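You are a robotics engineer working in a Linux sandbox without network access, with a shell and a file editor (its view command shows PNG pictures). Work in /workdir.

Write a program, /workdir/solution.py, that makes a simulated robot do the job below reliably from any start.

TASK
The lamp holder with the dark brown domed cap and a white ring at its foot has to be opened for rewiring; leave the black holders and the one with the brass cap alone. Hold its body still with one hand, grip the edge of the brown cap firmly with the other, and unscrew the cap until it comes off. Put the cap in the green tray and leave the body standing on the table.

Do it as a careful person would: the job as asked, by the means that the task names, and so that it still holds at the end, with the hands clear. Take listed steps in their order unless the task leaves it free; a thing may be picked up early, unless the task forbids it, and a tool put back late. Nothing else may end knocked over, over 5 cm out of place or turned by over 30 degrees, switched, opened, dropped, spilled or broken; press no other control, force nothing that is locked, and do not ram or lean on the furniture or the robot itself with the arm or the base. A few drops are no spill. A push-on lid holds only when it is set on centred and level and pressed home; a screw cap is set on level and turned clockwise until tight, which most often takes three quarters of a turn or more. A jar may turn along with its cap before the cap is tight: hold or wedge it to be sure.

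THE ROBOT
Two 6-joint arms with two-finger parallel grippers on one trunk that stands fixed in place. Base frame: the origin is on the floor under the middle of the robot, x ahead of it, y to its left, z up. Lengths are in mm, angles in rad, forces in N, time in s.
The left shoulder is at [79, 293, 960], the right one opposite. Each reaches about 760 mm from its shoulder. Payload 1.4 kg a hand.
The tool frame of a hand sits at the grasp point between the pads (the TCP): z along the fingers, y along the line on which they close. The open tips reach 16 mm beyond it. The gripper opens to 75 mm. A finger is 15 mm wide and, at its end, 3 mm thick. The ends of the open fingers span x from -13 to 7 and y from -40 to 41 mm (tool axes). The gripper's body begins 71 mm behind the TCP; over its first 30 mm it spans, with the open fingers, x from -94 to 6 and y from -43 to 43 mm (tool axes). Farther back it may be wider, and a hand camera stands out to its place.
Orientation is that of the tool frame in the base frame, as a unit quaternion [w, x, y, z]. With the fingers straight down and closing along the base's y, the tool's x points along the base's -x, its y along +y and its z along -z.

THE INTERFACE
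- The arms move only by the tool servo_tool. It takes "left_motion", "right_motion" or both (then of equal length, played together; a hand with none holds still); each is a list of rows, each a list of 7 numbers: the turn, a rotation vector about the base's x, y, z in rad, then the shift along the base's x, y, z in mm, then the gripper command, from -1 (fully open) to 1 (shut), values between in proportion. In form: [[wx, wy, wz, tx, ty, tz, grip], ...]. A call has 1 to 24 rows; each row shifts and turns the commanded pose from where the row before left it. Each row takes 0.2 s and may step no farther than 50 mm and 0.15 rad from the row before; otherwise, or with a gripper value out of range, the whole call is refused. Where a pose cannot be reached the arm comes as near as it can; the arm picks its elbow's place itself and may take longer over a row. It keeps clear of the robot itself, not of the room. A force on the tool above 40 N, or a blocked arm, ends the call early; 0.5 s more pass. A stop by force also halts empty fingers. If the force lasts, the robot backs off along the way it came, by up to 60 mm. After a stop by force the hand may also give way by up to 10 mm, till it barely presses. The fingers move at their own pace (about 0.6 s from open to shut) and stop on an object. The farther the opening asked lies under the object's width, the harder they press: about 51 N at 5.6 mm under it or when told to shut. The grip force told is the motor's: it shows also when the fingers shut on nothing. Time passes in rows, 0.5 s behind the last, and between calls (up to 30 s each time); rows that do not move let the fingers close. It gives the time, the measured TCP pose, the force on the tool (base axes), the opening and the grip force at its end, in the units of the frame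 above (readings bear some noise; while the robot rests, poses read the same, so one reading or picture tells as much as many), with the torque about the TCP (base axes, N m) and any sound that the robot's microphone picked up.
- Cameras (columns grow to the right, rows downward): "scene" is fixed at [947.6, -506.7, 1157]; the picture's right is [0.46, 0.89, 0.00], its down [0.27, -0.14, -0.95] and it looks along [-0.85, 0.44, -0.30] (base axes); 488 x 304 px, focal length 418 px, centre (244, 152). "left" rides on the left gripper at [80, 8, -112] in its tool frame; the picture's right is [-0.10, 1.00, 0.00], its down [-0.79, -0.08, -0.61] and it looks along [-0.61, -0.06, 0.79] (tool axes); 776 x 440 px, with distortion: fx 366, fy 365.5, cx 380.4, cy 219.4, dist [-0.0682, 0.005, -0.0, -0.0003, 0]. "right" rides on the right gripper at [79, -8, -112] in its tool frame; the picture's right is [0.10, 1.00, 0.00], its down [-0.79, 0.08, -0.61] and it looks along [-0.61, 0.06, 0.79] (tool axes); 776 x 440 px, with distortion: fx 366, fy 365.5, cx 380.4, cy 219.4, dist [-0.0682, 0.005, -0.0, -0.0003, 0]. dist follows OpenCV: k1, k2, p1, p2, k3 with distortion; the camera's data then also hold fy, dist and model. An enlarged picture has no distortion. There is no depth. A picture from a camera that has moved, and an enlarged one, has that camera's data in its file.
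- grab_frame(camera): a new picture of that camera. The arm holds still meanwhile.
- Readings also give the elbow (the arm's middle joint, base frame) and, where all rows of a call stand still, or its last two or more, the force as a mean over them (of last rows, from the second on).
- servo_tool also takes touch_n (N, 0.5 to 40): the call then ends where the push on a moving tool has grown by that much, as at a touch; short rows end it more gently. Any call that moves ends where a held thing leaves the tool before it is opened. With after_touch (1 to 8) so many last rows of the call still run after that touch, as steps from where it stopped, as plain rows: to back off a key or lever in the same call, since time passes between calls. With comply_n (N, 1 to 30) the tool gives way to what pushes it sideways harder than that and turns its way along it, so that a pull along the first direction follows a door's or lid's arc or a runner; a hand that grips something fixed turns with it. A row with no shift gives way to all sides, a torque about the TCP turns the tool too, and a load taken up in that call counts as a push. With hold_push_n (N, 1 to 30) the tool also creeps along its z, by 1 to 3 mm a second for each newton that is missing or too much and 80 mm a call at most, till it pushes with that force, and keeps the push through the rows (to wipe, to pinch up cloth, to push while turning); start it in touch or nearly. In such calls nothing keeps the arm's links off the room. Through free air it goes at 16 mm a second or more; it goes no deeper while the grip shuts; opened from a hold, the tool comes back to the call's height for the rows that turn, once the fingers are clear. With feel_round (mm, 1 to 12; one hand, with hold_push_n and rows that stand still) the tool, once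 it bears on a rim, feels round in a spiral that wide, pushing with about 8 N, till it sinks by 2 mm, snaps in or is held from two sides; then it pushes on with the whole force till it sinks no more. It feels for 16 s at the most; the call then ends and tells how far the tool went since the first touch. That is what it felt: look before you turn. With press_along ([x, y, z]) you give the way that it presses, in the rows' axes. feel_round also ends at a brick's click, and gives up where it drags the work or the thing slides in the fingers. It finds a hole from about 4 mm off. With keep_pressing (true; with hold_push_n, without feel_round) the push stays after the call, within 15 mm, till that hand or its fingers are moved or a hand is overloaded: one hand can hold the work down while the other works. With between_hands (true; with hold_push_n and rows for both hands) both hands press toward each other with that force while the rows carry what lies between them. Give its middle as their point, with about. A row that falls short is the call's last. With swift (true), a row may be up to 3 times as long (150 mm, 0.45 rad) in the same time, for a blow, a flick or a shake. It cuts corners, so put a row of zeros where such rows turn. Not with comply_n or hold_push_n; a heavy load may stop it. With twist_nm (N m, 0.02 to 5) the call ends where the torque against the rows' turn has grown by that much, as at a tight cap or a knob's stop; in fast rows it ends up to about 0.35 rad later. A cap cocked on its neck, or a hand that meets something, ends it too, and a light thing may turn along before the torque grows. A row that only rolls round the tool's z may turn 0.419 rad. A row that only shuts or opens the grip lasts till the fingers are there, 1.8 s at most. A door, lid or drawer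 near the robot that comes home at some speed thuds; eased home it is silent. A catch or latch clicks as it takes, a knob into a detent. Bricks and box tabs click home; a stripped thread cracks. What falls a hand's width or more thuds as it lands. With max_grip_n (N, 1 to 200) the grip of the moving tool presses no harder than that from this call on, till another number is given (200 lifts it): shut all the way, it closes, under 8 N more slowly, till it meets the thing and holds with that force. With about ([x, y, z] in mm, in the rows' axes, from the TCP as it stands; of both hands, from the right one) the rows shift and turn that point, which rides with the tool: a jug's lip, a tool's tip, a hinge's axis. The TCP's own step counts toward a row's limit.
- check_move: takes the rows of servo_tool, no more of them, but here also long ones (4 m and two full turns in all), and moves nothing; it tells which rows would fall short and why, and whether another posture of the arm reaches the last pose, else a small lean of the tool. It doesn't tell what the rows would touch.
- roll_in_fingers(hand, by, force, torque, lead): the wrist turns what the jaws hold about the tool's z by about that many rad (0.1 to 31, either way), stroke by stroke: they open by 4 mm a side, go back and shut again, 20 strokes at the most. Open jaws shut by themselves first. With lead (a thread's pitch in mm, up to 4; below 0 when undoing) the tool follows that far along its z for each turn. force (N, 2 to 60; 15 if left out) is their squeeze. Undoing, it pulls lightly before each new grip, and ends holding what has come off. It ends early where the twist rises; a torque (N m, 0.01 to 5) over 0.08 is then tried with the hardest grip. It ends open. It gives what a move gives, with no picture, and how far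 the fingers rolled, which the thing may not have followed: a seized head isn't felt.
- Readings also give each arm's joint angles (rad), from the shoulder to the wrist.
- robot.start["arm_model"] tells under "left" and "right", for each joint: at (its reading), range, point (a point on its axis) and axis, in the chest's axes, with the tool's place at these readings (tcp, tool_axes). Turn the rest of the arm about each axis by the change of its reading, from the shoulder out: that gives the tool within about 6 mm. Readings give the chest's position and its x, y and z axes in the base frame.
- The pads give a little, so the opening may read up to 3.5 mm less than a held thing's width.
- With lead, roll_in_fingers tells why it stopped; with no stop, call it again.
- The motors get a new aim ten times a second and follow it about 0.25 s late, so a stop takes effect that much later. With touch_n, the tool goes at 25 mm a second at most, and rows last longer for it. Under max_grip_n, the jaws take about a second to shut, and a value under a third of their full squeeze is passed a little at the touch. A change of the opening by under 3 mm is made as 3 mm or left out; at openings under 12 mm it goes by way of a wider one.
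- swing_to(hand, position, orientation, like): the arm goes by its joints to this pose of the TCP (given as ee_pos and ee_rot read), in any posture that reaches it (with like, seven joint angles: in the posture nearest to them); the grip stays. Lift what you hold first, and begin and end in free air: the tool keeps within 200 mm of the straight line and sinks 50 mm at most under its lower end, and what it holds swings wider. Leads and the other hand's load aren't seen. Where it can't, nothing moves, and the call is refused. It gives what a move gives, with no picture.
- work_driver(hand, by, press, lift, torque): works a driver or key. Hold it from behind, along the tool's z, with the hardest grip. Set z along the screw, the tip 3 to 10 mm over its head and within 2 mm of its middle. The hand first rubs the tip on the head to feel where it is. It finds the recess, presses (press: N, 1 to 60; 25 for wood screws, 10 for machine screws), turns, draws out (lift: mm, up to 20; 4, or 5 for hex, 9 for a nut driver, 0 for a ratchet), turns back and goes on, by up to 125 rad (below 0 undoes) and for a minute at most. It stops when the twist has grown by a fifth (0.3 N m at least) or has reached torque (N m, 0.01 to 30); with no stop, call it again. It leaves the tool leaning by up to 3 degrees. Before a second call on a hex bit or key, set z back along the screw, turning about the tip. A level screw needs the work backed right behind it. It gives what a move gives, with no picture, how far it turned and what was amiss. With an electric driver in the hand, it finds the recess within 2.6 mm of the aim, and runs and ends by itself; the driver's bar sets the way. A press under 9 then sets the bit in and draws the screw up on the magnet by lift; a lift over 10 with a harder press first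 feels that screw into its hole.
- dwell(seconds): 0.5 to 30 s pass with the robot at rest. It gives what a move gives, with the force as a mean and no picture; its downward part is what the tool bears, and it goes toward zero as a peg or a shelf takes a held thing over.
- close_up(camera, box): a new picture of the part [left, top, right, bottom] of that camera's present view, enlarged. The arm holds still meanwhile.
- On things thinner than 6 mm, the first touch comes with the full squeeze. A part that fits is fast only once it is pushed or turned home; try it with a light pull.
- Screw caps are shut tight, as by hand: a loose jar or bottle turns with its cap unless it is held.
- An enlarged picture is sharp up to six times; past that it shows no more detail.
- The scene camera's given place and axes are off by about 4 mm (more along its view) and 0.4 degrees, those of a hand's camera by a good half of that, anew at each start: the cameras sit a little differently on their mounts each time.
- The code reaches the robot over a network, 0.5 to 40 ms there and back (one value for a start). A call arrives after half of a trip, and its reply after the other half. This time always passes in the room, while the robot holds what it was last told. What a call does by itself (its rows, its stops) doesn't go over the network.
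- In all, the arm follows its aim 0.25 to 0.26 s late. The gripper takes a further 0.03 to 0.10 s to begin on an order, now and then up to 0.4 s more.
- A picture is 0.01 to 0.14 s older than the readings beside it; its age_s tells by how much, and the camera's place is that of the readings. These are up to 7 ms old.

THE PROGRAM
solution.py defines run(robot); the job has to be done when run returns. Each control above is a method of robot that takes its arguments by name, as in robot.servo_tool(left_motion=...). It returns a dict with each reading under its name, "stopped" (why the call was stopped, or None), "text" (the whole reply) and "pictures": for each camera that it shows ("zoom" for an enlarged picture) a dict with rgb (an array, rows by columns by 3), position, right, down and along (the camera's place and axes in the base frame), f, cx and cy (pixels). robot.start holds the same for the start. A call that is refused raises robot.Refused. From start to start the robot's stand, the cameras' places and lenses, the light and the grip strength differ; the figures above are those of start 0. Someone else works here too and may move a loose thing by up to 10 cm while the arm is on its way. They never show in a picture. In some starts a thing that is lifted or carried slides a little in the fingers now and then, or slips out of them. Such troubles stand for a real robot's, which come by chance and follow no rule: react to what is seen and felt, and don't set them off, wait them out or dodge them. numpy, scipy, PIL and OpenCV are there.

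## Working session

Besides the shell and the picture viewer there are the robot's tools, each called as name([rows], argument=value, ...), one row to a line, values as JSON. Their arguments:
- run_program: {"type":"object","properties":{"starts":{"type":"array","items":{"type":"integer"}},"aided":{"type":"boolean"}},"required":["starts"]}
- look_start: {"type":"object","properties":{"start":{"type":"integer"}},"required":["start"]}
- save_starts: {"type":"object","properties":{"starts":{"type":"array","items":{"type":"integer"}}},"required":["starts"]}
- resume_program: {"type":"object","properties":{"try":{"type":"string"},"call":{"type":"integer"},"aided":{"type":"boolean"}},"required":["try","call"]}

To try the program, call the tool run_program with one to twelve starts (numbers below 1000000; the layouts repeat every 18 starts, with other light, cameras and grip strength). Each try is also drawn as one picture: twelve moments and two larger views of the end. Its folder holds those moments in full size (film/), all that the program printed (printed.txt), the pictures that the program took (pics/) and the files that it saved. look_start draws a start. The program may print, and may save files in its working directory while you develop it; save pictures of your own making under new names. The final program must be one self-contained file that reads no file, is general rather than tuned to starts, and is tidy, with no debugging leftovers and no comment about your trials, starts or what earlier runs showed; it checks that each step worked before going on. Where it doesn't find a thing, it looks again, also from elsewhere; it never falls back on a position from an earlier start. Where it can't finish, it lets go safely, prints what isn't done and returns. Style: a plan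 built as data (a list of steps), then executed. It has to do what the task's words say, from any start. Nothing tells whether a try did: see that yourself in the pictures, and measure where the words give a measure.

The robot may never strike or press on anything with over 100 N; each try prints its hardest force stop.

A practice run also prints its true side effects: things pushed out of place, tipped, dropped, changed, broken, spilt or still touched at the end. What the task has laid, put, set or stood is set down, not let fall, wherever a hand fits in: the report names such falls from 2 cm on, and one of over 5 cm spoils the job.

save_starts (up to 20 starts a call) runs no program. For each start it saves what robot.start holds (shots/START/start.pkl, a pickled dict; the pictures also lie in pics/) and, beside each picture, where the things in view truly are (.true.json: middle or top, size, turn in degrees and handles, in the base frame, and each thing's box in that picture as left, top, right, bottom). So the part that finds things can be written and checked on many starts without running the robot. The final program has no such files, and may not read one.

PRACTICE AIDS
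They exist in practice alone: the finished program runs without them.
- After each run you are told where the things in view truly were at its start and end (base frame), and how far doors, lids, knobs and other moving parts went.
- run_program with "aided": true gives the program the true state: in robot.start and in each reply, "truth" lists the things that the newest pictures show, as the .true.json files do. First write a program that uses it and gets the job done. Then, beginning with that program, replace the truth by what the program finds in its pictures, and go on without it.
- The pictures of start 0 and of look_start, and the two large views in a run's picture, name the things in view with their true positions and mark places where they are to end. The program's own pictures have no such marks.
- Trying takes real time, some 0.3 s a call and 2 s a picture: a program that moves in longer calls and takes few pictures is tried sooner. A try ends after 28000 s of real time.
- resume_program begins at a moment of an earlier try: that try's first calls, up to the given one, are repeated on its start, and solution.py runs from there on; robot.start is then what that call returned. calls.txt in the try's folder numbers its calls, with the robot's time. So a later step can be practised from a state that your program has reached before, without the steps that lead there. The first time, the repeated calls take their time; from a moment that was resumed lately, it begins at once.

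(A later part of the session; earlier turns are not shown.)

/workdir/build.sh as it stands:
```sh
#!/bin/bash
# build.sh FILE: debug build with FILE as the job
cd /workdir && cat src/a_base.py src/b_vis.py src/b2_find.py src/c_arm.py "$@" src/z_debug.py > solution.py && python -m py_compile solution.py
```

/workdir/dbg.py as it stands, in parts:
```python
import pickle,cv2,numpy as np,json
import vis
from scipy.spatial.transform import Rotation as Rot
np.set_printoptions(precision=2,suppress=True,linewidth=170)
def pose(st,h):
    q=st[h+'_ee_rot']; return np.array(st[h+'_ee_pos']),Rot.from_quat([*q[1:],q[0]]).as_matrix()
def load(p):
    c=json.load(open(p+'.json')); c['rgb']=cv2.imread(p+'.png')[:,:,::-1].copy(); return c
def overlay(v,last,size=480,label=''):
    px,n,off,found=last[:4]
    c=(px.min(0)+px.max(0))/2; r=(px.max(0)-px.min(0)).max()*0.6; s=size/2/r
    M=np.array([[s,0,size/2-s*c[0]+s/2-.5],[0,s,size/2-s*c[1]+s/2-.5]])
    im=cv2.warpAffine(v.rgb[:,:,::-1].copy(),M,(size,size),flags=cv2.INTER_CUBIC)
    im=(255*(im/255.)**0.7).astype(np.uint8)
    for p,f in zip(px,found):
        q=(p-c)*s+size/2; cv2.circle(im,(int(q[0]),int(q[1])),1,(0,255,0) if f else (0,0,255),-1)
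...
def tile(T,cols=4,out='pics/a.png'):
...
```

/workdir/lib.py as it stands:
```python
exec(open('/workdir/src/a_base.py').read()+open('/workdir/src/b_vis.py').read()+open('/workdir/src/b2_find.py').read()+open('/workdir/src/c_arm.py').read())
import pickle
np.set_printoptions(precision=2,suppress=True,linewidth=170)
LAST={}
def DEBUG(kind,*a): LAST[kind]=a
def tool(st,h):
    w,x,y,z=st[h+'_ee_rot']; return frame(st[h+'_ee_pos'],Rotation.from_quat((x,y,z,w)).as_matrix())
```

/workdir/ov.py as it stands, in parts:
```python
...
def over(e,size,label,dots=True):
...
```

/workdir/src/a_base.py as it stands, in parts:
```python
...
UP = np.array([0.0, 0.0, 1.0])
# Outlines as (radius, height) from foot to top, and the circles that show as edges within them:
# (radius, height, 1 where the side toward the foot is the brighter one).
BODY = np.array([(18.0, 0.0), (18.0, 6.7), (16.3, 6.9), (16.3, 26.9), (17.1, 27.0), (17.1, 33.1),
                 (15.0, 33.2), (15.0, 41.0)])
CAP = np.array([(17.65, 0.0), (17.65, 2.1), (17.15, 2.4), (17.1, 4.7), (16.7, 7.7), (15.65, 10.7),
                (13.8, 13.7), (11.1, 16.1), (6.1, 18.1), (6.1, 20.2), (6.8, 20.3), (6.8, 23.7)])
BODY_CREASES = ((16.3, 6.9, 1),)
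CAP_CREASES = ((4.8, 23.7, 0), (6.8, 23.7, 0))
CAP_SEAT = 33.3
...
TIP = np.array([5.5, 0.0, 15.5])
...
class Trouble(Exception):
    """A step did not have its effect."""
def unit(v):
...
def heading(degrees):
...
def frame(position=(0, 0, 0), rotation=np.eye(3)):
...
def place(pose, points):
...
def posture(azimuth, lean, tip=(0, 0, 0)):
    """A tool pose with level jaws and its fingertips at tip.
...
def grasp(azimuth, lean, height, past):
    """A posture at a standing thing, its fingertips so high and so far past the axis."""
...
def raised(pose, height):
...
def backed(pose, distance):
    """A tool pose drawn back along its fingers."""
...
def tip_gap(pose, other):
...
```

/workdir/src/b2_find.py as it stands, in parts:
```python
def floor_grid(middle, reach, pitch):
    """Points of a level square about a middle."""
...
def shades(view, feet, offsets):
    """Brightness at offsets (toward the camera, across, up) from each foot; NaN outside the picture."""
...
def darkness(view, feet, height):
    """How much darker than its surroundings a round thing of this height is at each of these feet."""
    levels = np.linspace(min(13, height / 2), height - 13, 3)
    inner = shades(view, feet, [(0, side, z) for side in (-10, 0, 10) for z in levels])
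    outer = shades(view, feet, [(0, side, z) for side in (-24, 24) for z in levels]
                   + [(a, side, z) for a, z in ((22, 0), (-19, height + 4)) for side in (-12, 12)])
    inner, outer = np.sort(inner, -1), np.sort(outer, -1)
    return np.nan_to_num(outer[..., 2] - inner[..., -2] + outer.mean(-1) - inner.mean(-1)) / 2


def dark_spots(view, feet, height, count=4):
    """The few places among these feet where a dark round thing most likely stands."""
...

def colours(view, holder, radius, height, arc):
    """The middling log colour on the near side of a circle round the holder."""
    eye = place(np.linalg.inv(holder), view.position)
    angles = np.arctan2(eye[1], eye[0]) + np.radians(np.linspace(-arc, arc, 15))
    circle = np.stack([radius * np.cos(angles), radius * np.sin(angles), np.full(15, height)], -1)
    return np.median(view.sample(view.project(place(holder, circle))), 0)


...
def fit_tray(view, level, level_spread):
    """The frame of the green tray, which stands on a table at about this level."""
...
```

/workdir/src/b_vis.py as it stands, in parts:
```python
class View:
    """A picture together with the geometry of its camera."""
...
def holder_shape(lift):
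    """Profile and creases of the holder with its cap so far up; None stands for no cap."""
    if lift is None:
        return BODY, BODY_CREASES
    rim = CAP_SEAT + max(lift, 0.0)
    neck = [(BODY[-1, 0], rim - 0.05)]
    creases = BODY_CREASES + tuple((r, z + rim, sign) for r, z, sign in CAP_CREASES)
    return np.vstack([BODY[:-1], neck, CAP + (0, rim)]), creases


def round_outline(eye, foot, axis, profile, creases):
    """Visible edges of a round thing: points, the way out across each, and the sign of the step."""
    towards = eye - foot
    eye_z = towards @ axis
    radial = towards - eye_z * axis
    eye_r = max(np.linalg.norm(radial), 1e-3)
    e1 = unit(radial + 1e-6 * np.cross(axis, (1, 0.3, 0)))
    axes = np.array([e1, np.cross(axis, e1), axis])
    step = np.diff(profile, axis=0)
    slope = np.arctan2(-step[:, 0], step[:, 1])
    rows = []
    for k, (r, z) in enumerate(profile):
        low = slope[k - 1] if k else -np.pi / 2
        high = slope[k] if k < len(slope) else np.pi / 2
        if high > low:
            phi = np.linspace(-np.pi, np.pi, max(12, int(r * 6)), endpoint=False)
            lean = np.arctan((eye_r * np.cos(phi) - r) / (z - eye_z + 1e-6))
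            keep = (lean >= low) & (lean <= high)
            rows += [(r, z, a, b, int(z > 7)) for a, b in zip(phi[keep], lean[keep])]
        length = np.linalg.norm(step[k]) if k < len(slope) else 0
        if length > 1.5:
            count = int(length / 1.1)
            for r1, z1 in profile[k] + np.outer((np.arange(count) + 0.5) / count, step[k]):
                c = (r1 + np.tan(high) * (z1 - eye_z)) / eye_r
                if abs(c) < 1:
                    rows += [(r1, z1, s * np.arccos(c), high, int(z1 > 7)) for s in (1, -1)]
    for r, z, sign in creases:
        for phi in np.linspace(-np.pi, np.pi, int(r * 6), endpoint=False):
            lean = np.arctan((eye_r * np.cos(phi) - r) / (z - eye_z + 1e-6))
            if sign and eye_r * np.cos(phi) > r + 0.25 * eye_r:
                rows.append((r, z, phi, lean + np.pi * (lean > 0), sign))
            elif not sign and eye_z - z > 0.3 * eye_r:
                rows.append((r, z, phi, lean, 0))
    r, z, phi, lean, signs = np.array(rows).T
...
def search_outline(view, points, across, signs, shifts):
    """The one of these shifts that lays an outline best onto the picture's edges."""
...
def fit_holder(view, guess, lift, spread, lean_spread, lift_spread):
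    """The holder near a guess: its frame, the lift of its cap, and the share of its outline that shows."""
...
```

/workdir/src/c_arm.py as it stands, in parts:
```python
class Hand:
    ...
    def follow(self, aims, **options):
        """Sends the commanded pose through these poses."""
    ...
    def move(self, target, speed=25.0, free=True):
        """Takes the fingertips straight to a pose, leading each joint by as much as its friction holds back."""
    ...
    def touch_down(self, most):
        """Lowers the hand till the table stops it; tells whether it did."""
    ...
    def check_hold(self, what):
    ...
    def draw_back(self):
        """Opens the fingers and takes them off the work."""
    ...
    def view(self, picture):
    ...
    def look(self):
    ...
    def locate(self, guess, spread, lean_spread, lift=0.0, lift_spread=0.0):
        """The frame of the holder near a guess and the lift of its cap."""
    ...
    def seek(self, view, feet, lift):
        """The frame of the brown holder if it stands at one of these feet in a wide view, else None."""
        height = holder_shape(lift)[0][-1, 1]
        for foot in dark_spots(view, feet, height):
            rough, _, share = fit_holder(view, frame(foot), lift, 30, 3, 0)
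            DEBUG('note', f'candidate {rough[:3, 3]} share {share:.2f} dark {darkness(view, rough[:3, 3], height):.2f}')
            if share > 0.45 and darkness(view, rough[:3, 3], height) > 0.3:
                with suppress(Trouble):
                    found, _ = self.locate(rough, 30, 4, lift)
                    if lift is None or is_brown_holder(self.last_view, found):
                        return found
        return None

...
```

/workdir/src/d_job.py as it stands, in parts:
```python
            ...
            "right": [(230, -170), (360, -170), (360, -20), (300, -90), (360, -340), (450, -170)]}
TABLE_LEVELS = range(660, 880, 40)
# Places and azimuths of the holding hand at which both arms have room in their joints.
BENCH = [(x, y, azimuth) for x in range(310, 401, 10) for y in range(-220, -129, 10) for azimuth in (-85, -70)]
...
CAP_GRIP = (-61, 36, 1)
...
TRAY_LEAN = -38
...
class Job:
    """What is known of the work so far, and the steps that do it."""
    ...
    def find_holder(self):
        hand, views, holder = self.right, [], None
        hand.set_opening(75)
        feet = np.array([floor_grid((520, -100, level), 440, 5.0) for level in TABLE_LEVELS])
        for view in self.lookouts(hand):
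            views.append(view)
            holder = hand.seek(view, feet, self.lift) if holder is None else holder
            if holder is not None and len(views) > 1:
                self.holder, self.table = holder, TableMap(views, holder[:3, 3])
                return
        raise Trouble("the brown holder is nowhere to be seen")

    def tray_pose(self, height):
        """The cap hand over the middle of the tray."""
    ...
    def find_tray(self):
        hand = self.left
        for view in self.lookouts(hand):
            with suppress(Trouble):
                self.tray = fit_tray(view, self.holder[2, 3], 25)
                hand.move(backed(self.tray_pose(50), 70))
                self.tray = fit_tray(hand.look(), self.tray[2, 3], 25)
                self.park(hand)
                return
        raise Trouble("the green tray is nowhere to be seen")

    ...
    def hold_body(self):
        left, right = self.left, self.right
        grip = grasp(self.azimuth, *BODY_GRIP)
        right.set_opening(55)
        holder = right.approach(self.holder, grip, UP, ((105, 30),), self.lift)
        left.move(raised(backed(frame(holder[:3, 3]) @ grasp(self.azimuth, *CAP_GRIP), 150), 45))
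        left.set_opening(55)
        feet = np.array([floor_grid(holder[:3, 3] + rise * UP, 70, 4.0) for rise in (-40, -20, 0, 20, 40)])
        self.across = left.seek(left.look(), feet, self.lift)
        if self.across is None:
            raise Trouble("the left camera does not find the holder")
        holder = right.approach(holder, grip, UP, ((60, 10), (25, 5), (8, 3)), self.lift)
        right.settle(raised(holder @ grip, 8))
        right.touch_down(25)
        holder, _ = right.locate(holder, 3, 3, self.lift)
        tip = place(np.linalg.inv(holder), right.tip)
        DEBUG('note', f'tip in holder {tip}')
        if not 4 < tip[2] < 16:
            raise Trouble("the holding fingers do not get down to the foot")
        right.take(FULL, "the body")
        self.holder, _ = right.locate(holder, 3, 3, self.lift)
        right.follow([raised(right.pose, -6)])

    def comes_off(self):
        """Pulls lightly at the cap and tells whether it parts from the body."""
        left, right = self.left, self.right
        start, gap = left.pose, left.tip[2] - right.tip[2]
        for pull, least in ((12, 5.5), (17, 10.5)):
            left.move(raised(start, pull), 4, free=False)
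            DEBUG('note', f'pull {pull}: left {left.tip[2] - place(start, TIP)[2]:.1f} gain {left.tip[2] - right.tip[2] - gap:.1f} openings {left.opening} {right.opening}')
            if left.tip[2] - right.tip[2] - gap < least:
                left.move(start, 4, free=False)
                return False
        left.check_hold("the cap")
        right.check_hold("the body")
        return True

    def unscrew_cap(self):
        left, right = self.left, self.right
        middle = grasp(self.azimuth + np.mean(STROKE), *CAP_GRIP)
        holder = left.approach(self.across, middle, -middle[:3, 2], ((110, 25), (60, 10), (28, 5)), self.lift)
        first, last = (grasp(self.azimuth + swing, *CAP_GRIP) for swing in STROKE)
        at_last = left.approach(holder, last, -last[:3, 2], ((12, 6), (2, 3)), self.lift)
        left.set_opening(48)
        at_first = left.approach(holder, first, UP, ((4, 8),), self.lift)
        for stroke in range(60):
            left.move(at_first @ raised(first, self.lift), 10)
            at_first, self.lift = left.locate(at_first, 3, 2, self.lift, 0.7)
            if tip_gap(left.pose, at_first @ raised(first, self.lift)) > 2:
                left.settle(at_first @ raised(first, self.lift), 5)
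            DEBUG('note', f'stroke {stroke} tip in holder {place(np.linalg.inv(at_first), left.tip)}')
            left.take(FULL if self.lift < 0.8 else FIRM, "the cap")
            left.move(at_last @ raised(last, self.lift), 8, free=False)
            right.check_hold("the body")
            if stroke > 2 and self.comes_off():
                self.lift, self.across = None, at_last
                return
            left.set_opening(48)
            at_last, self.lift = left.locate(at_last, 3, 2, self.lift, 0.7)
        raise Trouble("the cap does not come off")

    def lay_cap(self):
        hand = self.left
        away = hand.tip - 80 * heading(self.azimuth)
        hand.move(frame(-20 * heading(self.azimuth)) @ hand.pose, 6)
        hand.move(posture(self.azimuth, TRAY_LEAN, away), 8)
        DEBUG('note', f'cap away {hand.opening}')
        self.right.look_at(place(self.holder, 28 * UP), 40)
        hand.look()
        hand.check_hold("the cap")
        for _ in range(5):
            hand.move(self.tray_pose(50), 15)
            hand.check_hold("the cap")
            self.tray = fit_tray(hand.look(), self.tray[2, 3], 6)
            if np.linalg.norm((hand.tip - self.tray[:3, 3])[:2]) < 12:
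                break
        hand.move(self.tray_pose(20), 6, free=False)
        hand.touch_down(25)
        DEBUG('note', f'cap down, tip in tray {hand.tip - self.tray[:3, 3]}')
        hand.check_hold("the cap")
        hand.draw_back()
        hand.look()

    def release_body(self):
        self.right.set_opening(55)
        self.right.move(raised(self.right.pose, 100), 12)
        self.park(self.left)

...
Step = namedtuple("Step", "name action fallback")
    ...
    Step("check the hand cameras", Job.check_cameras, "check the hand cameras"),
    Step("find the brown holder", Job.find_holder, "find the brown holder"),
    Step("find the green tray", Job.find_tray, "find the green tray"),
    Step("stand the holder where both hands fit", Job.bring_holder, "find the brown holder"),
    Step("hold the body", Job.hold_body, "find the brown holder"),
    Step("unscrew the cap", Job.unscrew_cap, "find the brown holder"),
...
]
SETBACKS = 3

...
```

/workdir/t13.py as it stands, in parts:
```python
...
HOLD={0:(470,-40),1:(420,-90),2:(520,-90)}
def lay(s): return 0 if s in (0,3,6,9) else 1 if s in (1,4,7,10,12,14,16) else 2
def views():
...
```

View /workdir/pics/a.png

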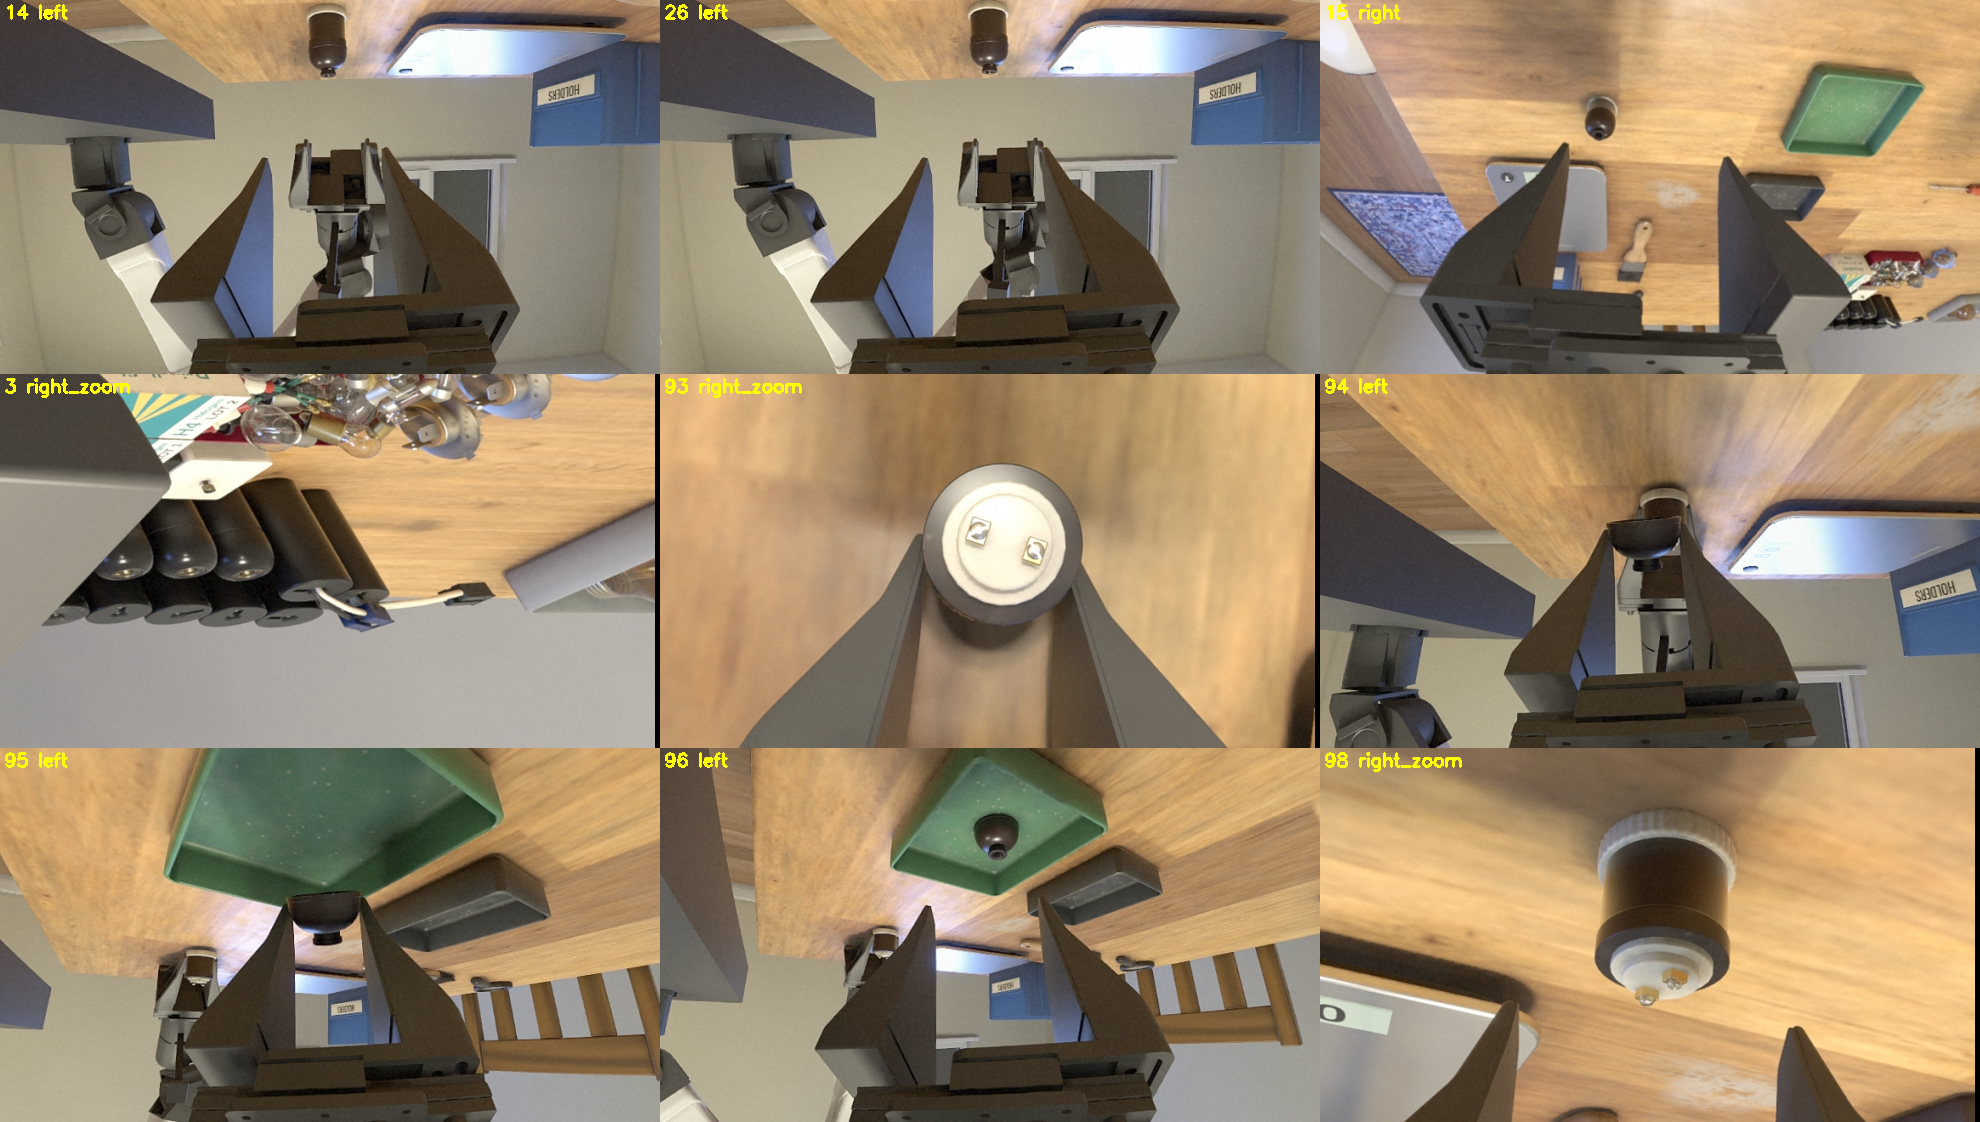

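```bash
cd /workdir && python - <<'EOF'
s=open('src/a_base.py').read()
s=s.replace('''BODY = np.array([(18.0, 0.0), (18.0, 6.7), (16.3, 6.9), (16.3, 26.9), (17.1, 27.0), (17.1, 33.1),
                 (15.0, 33.2), (15.0, 41.0)])
''','''BODY = np.array([(18.0, 0.0), (18.0, 6.7), (16.3, 6.9), (16.3, 26.9), (17.1, 27.0), (17.1, 33.1)])
INSERT = np.array([(13.2, 33.2), (13.2, 35.5), (10.0, 35.6), (10.0, 37.0)])
''')
s=s.replace("CAP_CREASES =","INSERT_CREASES = ((13.2, 33.3, -1),)\nCAP_CREASES =")
s=s.replace("# (radius, height, 1 where the side toward the foot is the brighter one).","# (radius, height, 1 or -1 where the side toward the foot is the brighter or the darker one).")
open('src/a_base.py','w').write(s)
s=open('src/b_vis.py').read()
s=s.replace('''        return BODY, BODY_CREASES
    rim = CAP_SEAT + max(lift, 0.0)
    neck = [(BODY[-1, 0], rim - 0.05)]
''','''        return np.vstack([BODY, INSERT]), BODY_CREASES + INSERT_CREASES
    rim = CAP_SEAT + max(lift, 0.0)
    neck = [INSERT[0], (INSERT[0, 0], rim - 0.05)]
''').replace("np.vstack([BODY[:-1], neck, CAP + (0, rim)])","np.vstack([BODY, neck, CAP + (0, rim)])")
s=s.replace("rows += [(r, z, a, b, int(z > 7)) for a, b","rows += [(r, z, a, b, dark(r, z)) for a, b").replace("high, int(z1 > 7)) for s","high, dark(r1, z1)) for s")
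s=s.replace('''    rows = []
    for k, (r, z) in enumerate(profile):''','''    rows = []

    def dark(r, z):
        return int(z > BODY[2, 1] and (r > INSERT[0, 0] or z > INSERT[-1, 1]))

    for k, (r, z) in enumerate(profile):''')
open('src/b_vis.py','w').write(s)
EOF
cat > t16.py <<'EOF'
from lib import *
import lib
from ov import over
from dbg import tile
L=pickle.load(open('runs/012_start1/log.pkl','rb'))
T=[]
for i in (93,97,98,99,100,101):
    e=L[i]
    if 'data' in e: pos,guess,lift,sp,ls,lf=e['data'][0]
    else:
        d=L[49]['data'][0]; st=e['st']; pos=np.array(e['pic']['position'])+tool(st,'right')[:3,:3]@[2,-1.7,-2.5]; guess=d[1]; sp,ls=5,3
    v=View(e['pic'],pos-e['pic']['position'])
    F,_,sh=fit_holder(v,guess,None,sp,ls,0)
    print(i,F[:3,3],np.degrees(F[:2,2]),round(sh,2))
    f=lib.LAST['fit']; P=place(np.linalg.inv(F),f[4]); r=np.hypot(P[:,0],P[:,1]).round(1); z=P[:,2].round(1)
    print('   ',[(float(a),float(b),int(m.sum()),round(float(np.median(f[5][m])),2)) for a,b in ((13.2,33.3),(13.2,35.5),(10,37),(17.1,33.1)) for m in [(abs(r-a)<.15)&(abs(z-b)<.15)] if m.any()])
    T.append(over(dict(pic=e['pic'],fits=[f]),500,str(i)))
tile(T,3)
EOF
python t16.py
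```

```text
93 [ 339.06 -211.33  752.88] [-1.09  2.09] 0.22
    [(13.2, 35.5, 61, -0.08), (10.0, 37.0, 41, -0.01), (17.1, 33.1, 95, -0.07)]
97 [ 347.48 -203.42  759.47] [0.07 2.19] 0.74
    [(13.2, 33.3, 32, 0.18), (13.2, 35.5, 41, -0.14), (10.0, 37.0, 31, -0.4), (17.1, 33.1, 53, 0.04)]
98 [ 346.4  -201.5   759.85] [-0.25  2.21] 0.72
    [(13.2, 33.3, 32, 0.14), (13.2, 35.5, 41, -0.24), (10.0, 37.0, 31, -0.12), (17.1, 33.1, 42, 0.0)]
99 [ 345.88 -199.78  759.67] [-0.63  2.37] 0.77
    [(13.2, 33.3, 30, 0.09), (13.2, 35.5, 30, -0.1), (10.0, 37.0, 31, -0.32), (17.1, 33.1, 28, 0.02)]
100 [421.47 -85.65 776.22] [-0.36  2.04] 0.68
    [(13.2, 33.3, 30, 0.03), (13.2, 35.5, 24, -0.05), (10.0, 37.0, 31, -0.24), (17.1, 33.1, 26, -0.0)]
101 [423.37 -88.68 761.03] [-1.42  1.86] 0.68
    [(13.2, 33.3, 30, 0.03), (13.2, 35.5, 20, -0.1), (10.0, 37.0, 31, -0.03), (17.1, 33.1, 24, 0.01)]
```

View /workdir/pics/a.png

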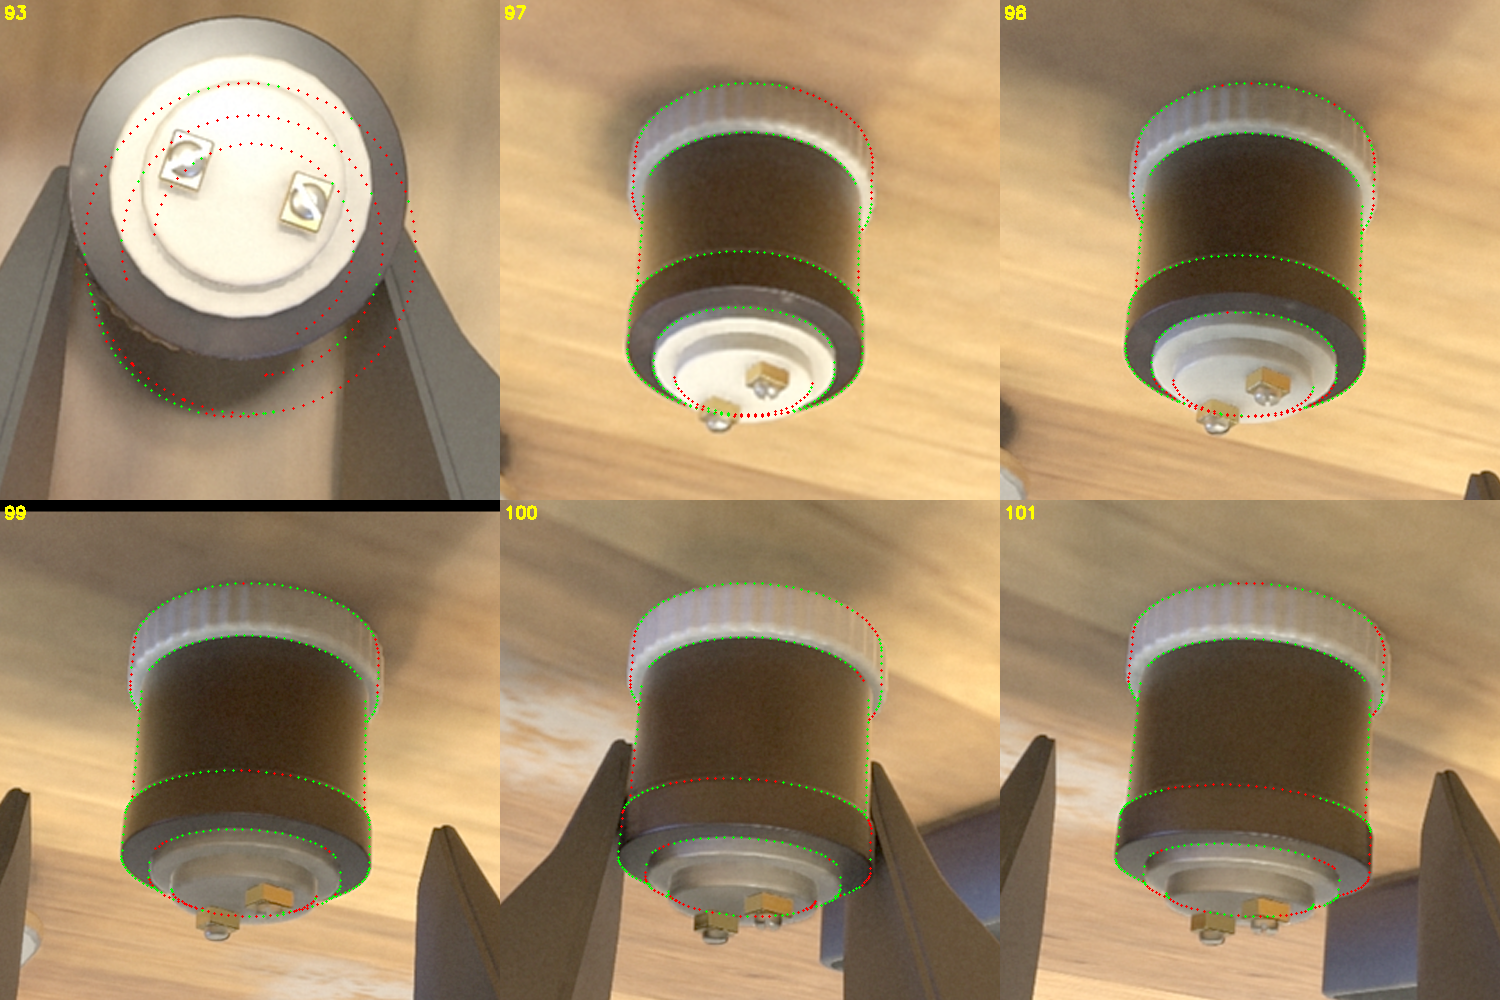

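```bash
cd /workdir && python - <<'EOF'
from lib import *
L=pickle.load(open('runs/012_start1/log.pkl','rb'))
for i in list(range(48,94,3))+[91,92,93,94,95]:
    st=L[i]['st']; print(i,L[i]['call'],place(tool(st,'right'),TIP),st['right_opening'],st['right_ft_force'],'L',place(tool(st,'left'),TIP))
EOF
grep -A14 'stroke 18' runs/012_start1/trace.txt | cut -c1-150;  grep 'pull' runs/012_start1/trace.txt | cut -c1-100
```

```text
48 139 [ 335.88 -204.5   762.45] 55.0 [1.1, 0.0, 0.2] L [323.6  -83.89 904.81]
51 147 [ 336.2  -205.18  761.97] 34.5 [-1.4, 1.2, 4.8] L [ 336.33 -183.07  848.17]
54 153 [ 336.2  -205.28  761.97] 34.5 [-0.6, 0.6, 5.4] L [ 329.79 -227.76  819.9 ]
57 167 [ 336.33 -205.2   762.04] 34.5 [-2.1, 0.1, 6.1] L [ 330.85 -228.86  817.69]
60 176 [ 336.43 -205.26  762.09] 34.5 [-2.8, 1.1, 6.7] L [ 334.07 -228.07  815.45]
63 192 [ 335.92 -203.58  763.73] 34.5 [-2.0, -0.4, 5.9] L [ 330.81 -226.01  821.46]
66 206 [ 335.48 -202.94  763.99] 34.5 [-0.8, 0.8, 6.2] L [ 333.69 -226.59  816.09]
69 222 [ 336.11 -201.91  764.53] 34.5 [-0.9, 0.9, 4.6] L [ 330.85 -225.74  823.79]
72 233 [ 336.1  -201.18  764.67] 34.5 [-1.9, 1.2, 4.2] L [ 333.19 -226.67  816.4 ]
75 249 [ 335.98 -200.97  764.89] 34.5 [-1.9, 0.3, 5.2] L [ 331.24 -227.51  824.34]
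78 261 [ 336.11 -200.95  765.22] 34.5 [-0.3, 1.2, 5.4] L [ 332.2  -227.82  816.36]
81 277 [ 335.77 -200.44  765.34] 34.5 [-0.1, 2.3, 4.9] L [ 329.78 -227.48  824.22]
84 288 [ 335.97 -199.92  765.68] 34.5 [-0.1, 2.4, 4.4] L [ 333.08 -225.33  817.29]
87 304 [ 335.26 -199.82  765.37] 34.5 [-1.2, 1.8, 4.8] L [ 329.85 -225.49  823.86]
90 315 [ 335.26 -199.82  765.69] 34.5 [-0.7, 1.6, 4.9] L [ 333.06 -223.75  817.38]
93 332 [ 335.67 -199.72  765.78] 34.5 [0.0, 1.5, 5.0] L [ 320.88 -141.47  836.46]
91 322 [ 335.36 -199.49  766.02] 34.5 [0.3, 1.4, 4.7] L [ 330.21 -223.86  824.78]
92 324 [ 335.36 -199.49  766.02] 34.5 [-0.6, 1.3, 4.4] L [ 333.12 -223.41  818.59]
93 332 [ 335.67 -199.72  765.78] 34.5 [0.0, 1.5, 5.0] L [ 320.88 -141.47  836.46]
94 333 [ 335.67 -199.72  765.78] 34.5 [0.0, 1.5, 5.0] L [ 320.88 -141.47  836.46]
95 335 [ 335.67 -199.72  765.78] 34.5 [-0.8, 1.7, 6.6] L [331.41  70.58 818.17]
[92] stroke 18 tip in holder [ 0.1 -0.5 38.4]
   #327 l t345 tip [ 330.3 -224.4  825.9] err [-0.  -0.8  0.5] 0.4deg F [4.3, -5.7, -1.9] M [0.13, 0.05, -0.05] op 33.2
   #328 l t346 tip [ 330.9 -223.8  836.1] err [ 0.6  0.7 -1.9] 0.3deg F [0.6, -0.6, -3.3] M [-0.04, -0.04, 0.01] op 33.2
[92] pull 12: left 10.1 gain 10.1 openings 33.2 34.5
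   #329 l t347 tip [ 329.  -222.1  839.2] err [-1.3  2.3 -3.8] 0.9deg F [0.8, -2.7, -2.8] M [-0.05, 0.02, 0.0] op 33.2
[92] pull 17: left 13.2 gain 13.2 openings 33.2 34.5
[92] ==== lay the cap in the green tray
   #330 l t348 tip [ 325.7 -200.1  835.4] err [-1.6  2.1 -3.7] 0.8deg F [2.4, -7.2, -2.1] M [0.11, 0.06, 0.06] op 33.2
   #331 l t350 tip [ 320.9 -141.5  836.5] err [-1.2  1.  -2.7] 0.5deg F [-2.4, 2.5, 0.8] M [-0.02, -0.06, 0.03] op 33.2
[92] cap away 33.2
   #334 l t354 tip [331.4  70.6 818.2] err [-1.5  1.5  1.1] 0.3deg F [2.5, -3.1, -2.1] M [0.06, 0.05, -0.01] op 33.2
[95] tray [328.   70.3 768.5] yaw -1 share 1.00 n 176
   #336 l t356 tip [326.8  72.1 786.3] err [-1.2  1.8 -2.2] 0.7deg F [2.9, -0.2, 1.1] M [0.04, 0.09, -0.09] op 33.2
   #337 l t356 tip [327.3  71.9 784.7] err [ 0.5 -0.2  1.3] 0.3deg F [-1.4, 1.5, 4.6] M [0.07, 0.09, -0.01] op 33.2
   #338 l t358 tip [327.6  71.2 781.7] err [ 0.8 -0.9  1.3] 0.4deg F [0.4, 0.1, 2.8] M [0.07, 0.07, -0.07] op 33.2
[62] pull 12: left 2.5 gain 0.3 openings 32.5 34.5
[64] pull 12: left 2.4 gain 1.0 openings 31.2 34.5
[66] pull 12: left 2.2 gain 0.9 openings 32.2 34.5
[68] pull 12: left 2.5 gain 0.9 openings 32.5 34.5
[70] pull 12: left 2.5 gain 0.5 openings 32.2 34.5
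[72] pull 12: left 2.2 gain 0.1 openings 32.8 34.5
[74] pull 12: left 2.0 gain 0.4 openings 32.5 34.5
[76] pull 12: left 2.7 gain 1.0 openings 33.5 34.5
[78] pull 12: left 2.7 gain 1.0 openings 32.5 34.5
[80] pull 12: left 2.2 gain 0.7 openings 33.0 34.5
[82] pull 12: left 2.2 gain 0.8 openings 32.5 34.5
[84] pull 12: left 2.4 gain 0.4 openings 33.0 34.5
[86] pull 12: left 1.9 gain 0.6 openings 33.0 34.5
[88] pull 12: left 2.4 gain 0.7 openings 33.0 34.5
[90] pull 12: left 2.8 gain 0.9 openings 33.0 34.5
[92] pull 12: left 10.1 gain 10.1 openings 33.2 34.5
[92] pull 17: left 13.2 gain 13.2 openings 33.2 34.5
```

```bash
cd /workdir && python - <<'EOF'
s=open('src/a_base.py').read()
s=s.replace("(10.0, 35.6), (10.0, 37.0)])","(10.0, 35.6), (10.0, 38.3)])")
open('src/a_base.py','w').write(s)

s=open('src/b2_find.py').read()
s=s.replace("inner = shades(view, feet, [(0, side, z) for side in (-10, 0, 10) for z in levels])","inner = shades(view, feet, [(10 * (z < 30), side, z) for side in (-10, 0, 10) for z in levels])")
s=s.replace('''def colours(view''','''def true_range(view, foot, lift):
    """Slides a foot along its line of sight till the holder's outline has the size that shows."""
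    middle = foot + 25 * UP - view.position
    right = unit(np.cross(view.axes[1], middle))
    basis = np.array([right, np.cross(unit(middle), right), middle])
    side = np.arange(-9, 9.1, 1.5)
    shifts = np.stack(np.meshgrid(side, side, np.linspace(-0.24, 0.24, 13)), -1).reshape(-1, 3) @ basis
    outline = round_outline(view.position, foot, UP, *holder_shape(lift))
    return foot + search_outline(view, *(v[::2] for v in outline), shifts)[0]


def colours(view''')
open('src/b2_find.py','w').write(s)

s=open('src/c_arm.py').read()
s=s.replace("rough, _, share = fit_holder(view, frame(foot), lift, 30, 3, 0)","rough, _, share = fit_holder(view, frame(true_range(view, foot, lift)), lift, 12, 4, 0)")
s=s.replace("if share > 0.45 and darkness(view, rough[:3, 3], height) > 0.3:","if share > 0.5:")
s=s.replace("found, _ = self.locate(rough, 30, 4, lift)","found, _ = self.locate(rough, 20, 4, lift)")
open('src/c_arm.py','w').write(s)

s=open('src/d_job.py').read()
s=s.replace("TABLE_LEVELS = range(660, 880, 40)\n","# A table is about so high, give or take so much.\nTABLE_LEVEL = (750, 80)\n")
s=s.replace("floor_grid((520, -100, level), 440, 5.0) for level in TABLE_LEVELS])","floor_grid((520, -100, self.tray[2, 3] + rise), 440, 5.0) for rise in (-40, -15, 10)])")
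s=s.replace("fit_tray(view, self.holder[2, 3], 25)","fit_tray(view, *TABLE_LEVEL)")
s=s.replace('''    Step("find the brown holder", Job.find_holder, "find the brown holder"),
    Step("find the green tray", Job.find_tray, "find the green tray"),
''','''    Step("find the green tray", Job.find_tray, "find the green tray"),
    Step("find the brown holder", Job.find_holder, "find the brown holder"),
''')
s=s.replace("left.move(raised(backed(frame(holder[:3, 3]) @ grasp(self.azimuth, *CAP_GRIP), 150), 45))","left.move(posture(self.azimuth, -44, holder[:3, 3] - 115 * heading(self.azimuth) + 100 * UP))")
s=s.replace("for rise in (-40, -20, 0, 20, 40)])","for rise in (-25, 0, 25, 50)])")
s=s.replace("right.follow([raised(right.pose, -6)])","right.follow([raised(right.pose, -4)])")
s=s.replace("((12, 5.5), (17, 10.5))","((12, 5), (18, 9))")
s=s.replace('''        right.check_hold("the body")
        return True
''','''        right.check_hold("the body")
        self.lift = None
        left.move(frame(-22 * heading(self.azimuth)) @ raised(start, 17), 6)
        return True
''')
s=s.replace('''            if stroke > 2 and self.comes_off():
                self.lift, self.across = None, at_last
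                return
''','''            if stroke > 5 and self.comes_off():
                return
''')
s=s.replace("((110, 25), (60, 10), (28, 5)), self.lift)\n        first","((90, 25), (50, 10), (25, 5)), self.lift)\n        self.across = holder\n        first")
a=s.index("    def lay_cap"); b=s.index("    def release_body")
s=s[:a]+'''    def reach_tray(self):
        """Takes the cap over the middle of the tray, wherever that stands by now."""
        hand, target = self.left, self.tray_pose(50)
        for _ in range(8):
            hand.move(target, 15)
            hand.check_hold("the cap")
            try:
                self.tray = fit_tray(hand.look(), self.tray[2, 3], 6)
            except Trouble:
                target = frame(65 * unit(target[:3, 2] * (-1, -1, 0))) @ target
                continue
            target = self.tray_pose(50)
            if tip_gap(hand.pose, target) < 14:
                return
        raise Trouble("the green tray is not where it was seen")

    def lay_cap(self):
        hand = self.left
        hand.move(posture(self.azimuth, TRAY_LEAN, place(self.across, 53 * UP - 80 * heading(self.azimuth))), 8)
        hand.check_hold("the cap")
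        self.reach_tray()
        hand.move(self.tray_pose(19), 6, free=False)
        hand.touch_down(25)
        DEBUG('note', f'cap down, tip in tray {hand.tip - self.tray[:3, 3]}')
        hand.check_hold("the cap")
        hand.draw_back()
        hand.look()

'''+s[b:]
s=s.replace("SETBACKS = 3","SETBACKS = 4")
open('src/d_job.py','w').write(s)
EOF
./build.sh src/d_job.py; cat > t17.py <<'EOF'
from t13 import *
L=pickle.load(open('runs/012_start1/log.pkl','rb'))
def test(v,feet,lift,H):
    h=holder_shape(lift)[0][-1,1]; out=[]
    for f in dark_spots(v,feet,h):
        F,_,sh=fit_holder(v,frame(true_range(v,f,lift)),lift,12,4,0)
        ok=np.linalg.norm(F[:3,3]-H)<60
        out.append(f"{'*' if ok else ' '}s{sh:.2f} d{darkness(v,F[:3,3],h):.2f}"+(f" {(F[:3,3]-H).round(0)}" if ok else ''))
    return '|'.join(out)
feet=np.array([floor_grid((520,-100,767+r),440,5.) for r in (-40,-15,10)])
for i in (15,17,18,19,20,21,27,34,36,37,38): print(i,test(View(L[i]['pic']),feet,0,np.array([345,-210,760])))
for s,c,v in views():
    if c in('sv3','sv5') or c=='right' and v.position[1]>-300: print(s,c,test(v,feet,0,np.array([*HOLD[lay(s)],760.])))
EOF
python t17.py
```

```text
15 *s0.73 d0.66 [12. -4. -7.]| s0.23 d0.27| s0.37 d0.44| s0.48 d0.11
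17  s0.23 d0.42| s0.54 d0.35| s0.19 d0.47| s0.29 d0.32
18 
19  s0.21 d0.38| s0.46 d0.45| s0.36 d0.20| s0.55 d0.20
20 
21 *s0.71 d0.53 [11. -4. -4.]| s0.25 d0.60
27 *s0.71 d0.65 [12. -4. -7.]| s0.26 d0.43| s0.53 d0.11| s0.37 d0.47
34 *s0.72 d0.66 [12. -5. -7.]| s0.25 d0.42| s0.38 d0.45| s0.40 d-0.19
36  s0.21 d0.42| s0.36 d0.11| s0.16 d0.39
37  s0.20 d0.37| s0.28 d0.46| s0.46 d0.45| s0.58 d0.16
38 *s0.69 d0.53 [11. -4. -4.]| s0.23 d0.59
1 right *s0.75 d0.48 [ 12.  -2. -12.]| s0.46 d0.00| s0.25 d0.37| s0.39 d0.39
3 right *s0.73 d0.65 [15.  0. -8.]| s0.21 d0.62| s0.22 d0.60| s0.41 d-0.16
10 right  s0.31 d0.41|*s0.72 d0.32 [ 9. 16. -0.]|*s0.25 d0.15 [35.  6. 34.]
11 right *s0.72 d0.72 [ 9.  2. -9.]| s0.23 d0.68| s0.25 d0.70
12 right *s0.73 d0.50 [ 9.  6. -5.]| s0.26 d0.53| s0.35 d0.43
13 right *s0.70 d0.72 [19. 16. -2.]| s0.22 d0.46| s0.24 d0.63| s0.30 d-0.14
14 right *s0.74 d0.56 [ 9.  5. -8.]| s0.52 d0.12| s0.26 d0.37| s0.39 d0.00
15 right *s0.77 d0.60 [  1.   1. -18.]| s0.22 d0.67| s0.21 d0.25| s0.52 d0.00
16 right *s0.73 d0.55 [13.  7. -4.]| s0.22 d0.46| s0.22 d0.49
0 sv3 *s0.74 d0.18 [ 0. 20. -6.]| s0.23 d0.21| s0.19 d0.35| s0.29 d0.31
0 sv5 *s0.78 d0.53 [ 2. 13.  2.]
1 sv3 *s0.70 d0.65 [ 13.  -3. -12.]| s0.27 d0.51| s0.24 d0.15| s0.53 d0.20
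1 sv5 *s0.76 d0.74 [  6.  -6. -15.]| s0.16 d0.12| s0.29 d0.45| s0.25 d0.01
2 sv3 *s0.77 d0.61 [ 15.  -8. -14.]| s0.23 d0.67| s0.27 d0.77| s0.45 d-0.23
2 sv5 *s0.70 d0.44 [  5.  -7. -15.]| s0.37 d0.40
5 sv3  s0.23 d0.66| s0.46 d0.14| s0.29 d0.32
5 sv5 *s0.74 d0.43 [ -1.   0. -14.]| s0.40 d0.42
9 sv3 *s0.77 d0.71 [ -5.   7. -21.]| s0.25 d0.49| s0.42 d0.21| s0.24 d0.29
9 sv5 *s0.80 d0.42 [ -7.   3. -15.]| s0.39 d0.29
15 sv3 *s0.77 d0.46 [  4.  -0. -21.]| s0.20 d-0.17| s0.48 d0.16| s0.23 d0.56
15 sv5 *s0.71 d0.45 [ -1.   1. -15.]| s0.38 d0.40| s0.16 d0.19
```

```bash
cd /workdir && sed -i 's/            if share > 0.5:/            if share > 0.56:/' src/c_arm.py && ./build.sh src/d_job.py
```

```text
(no output)
```

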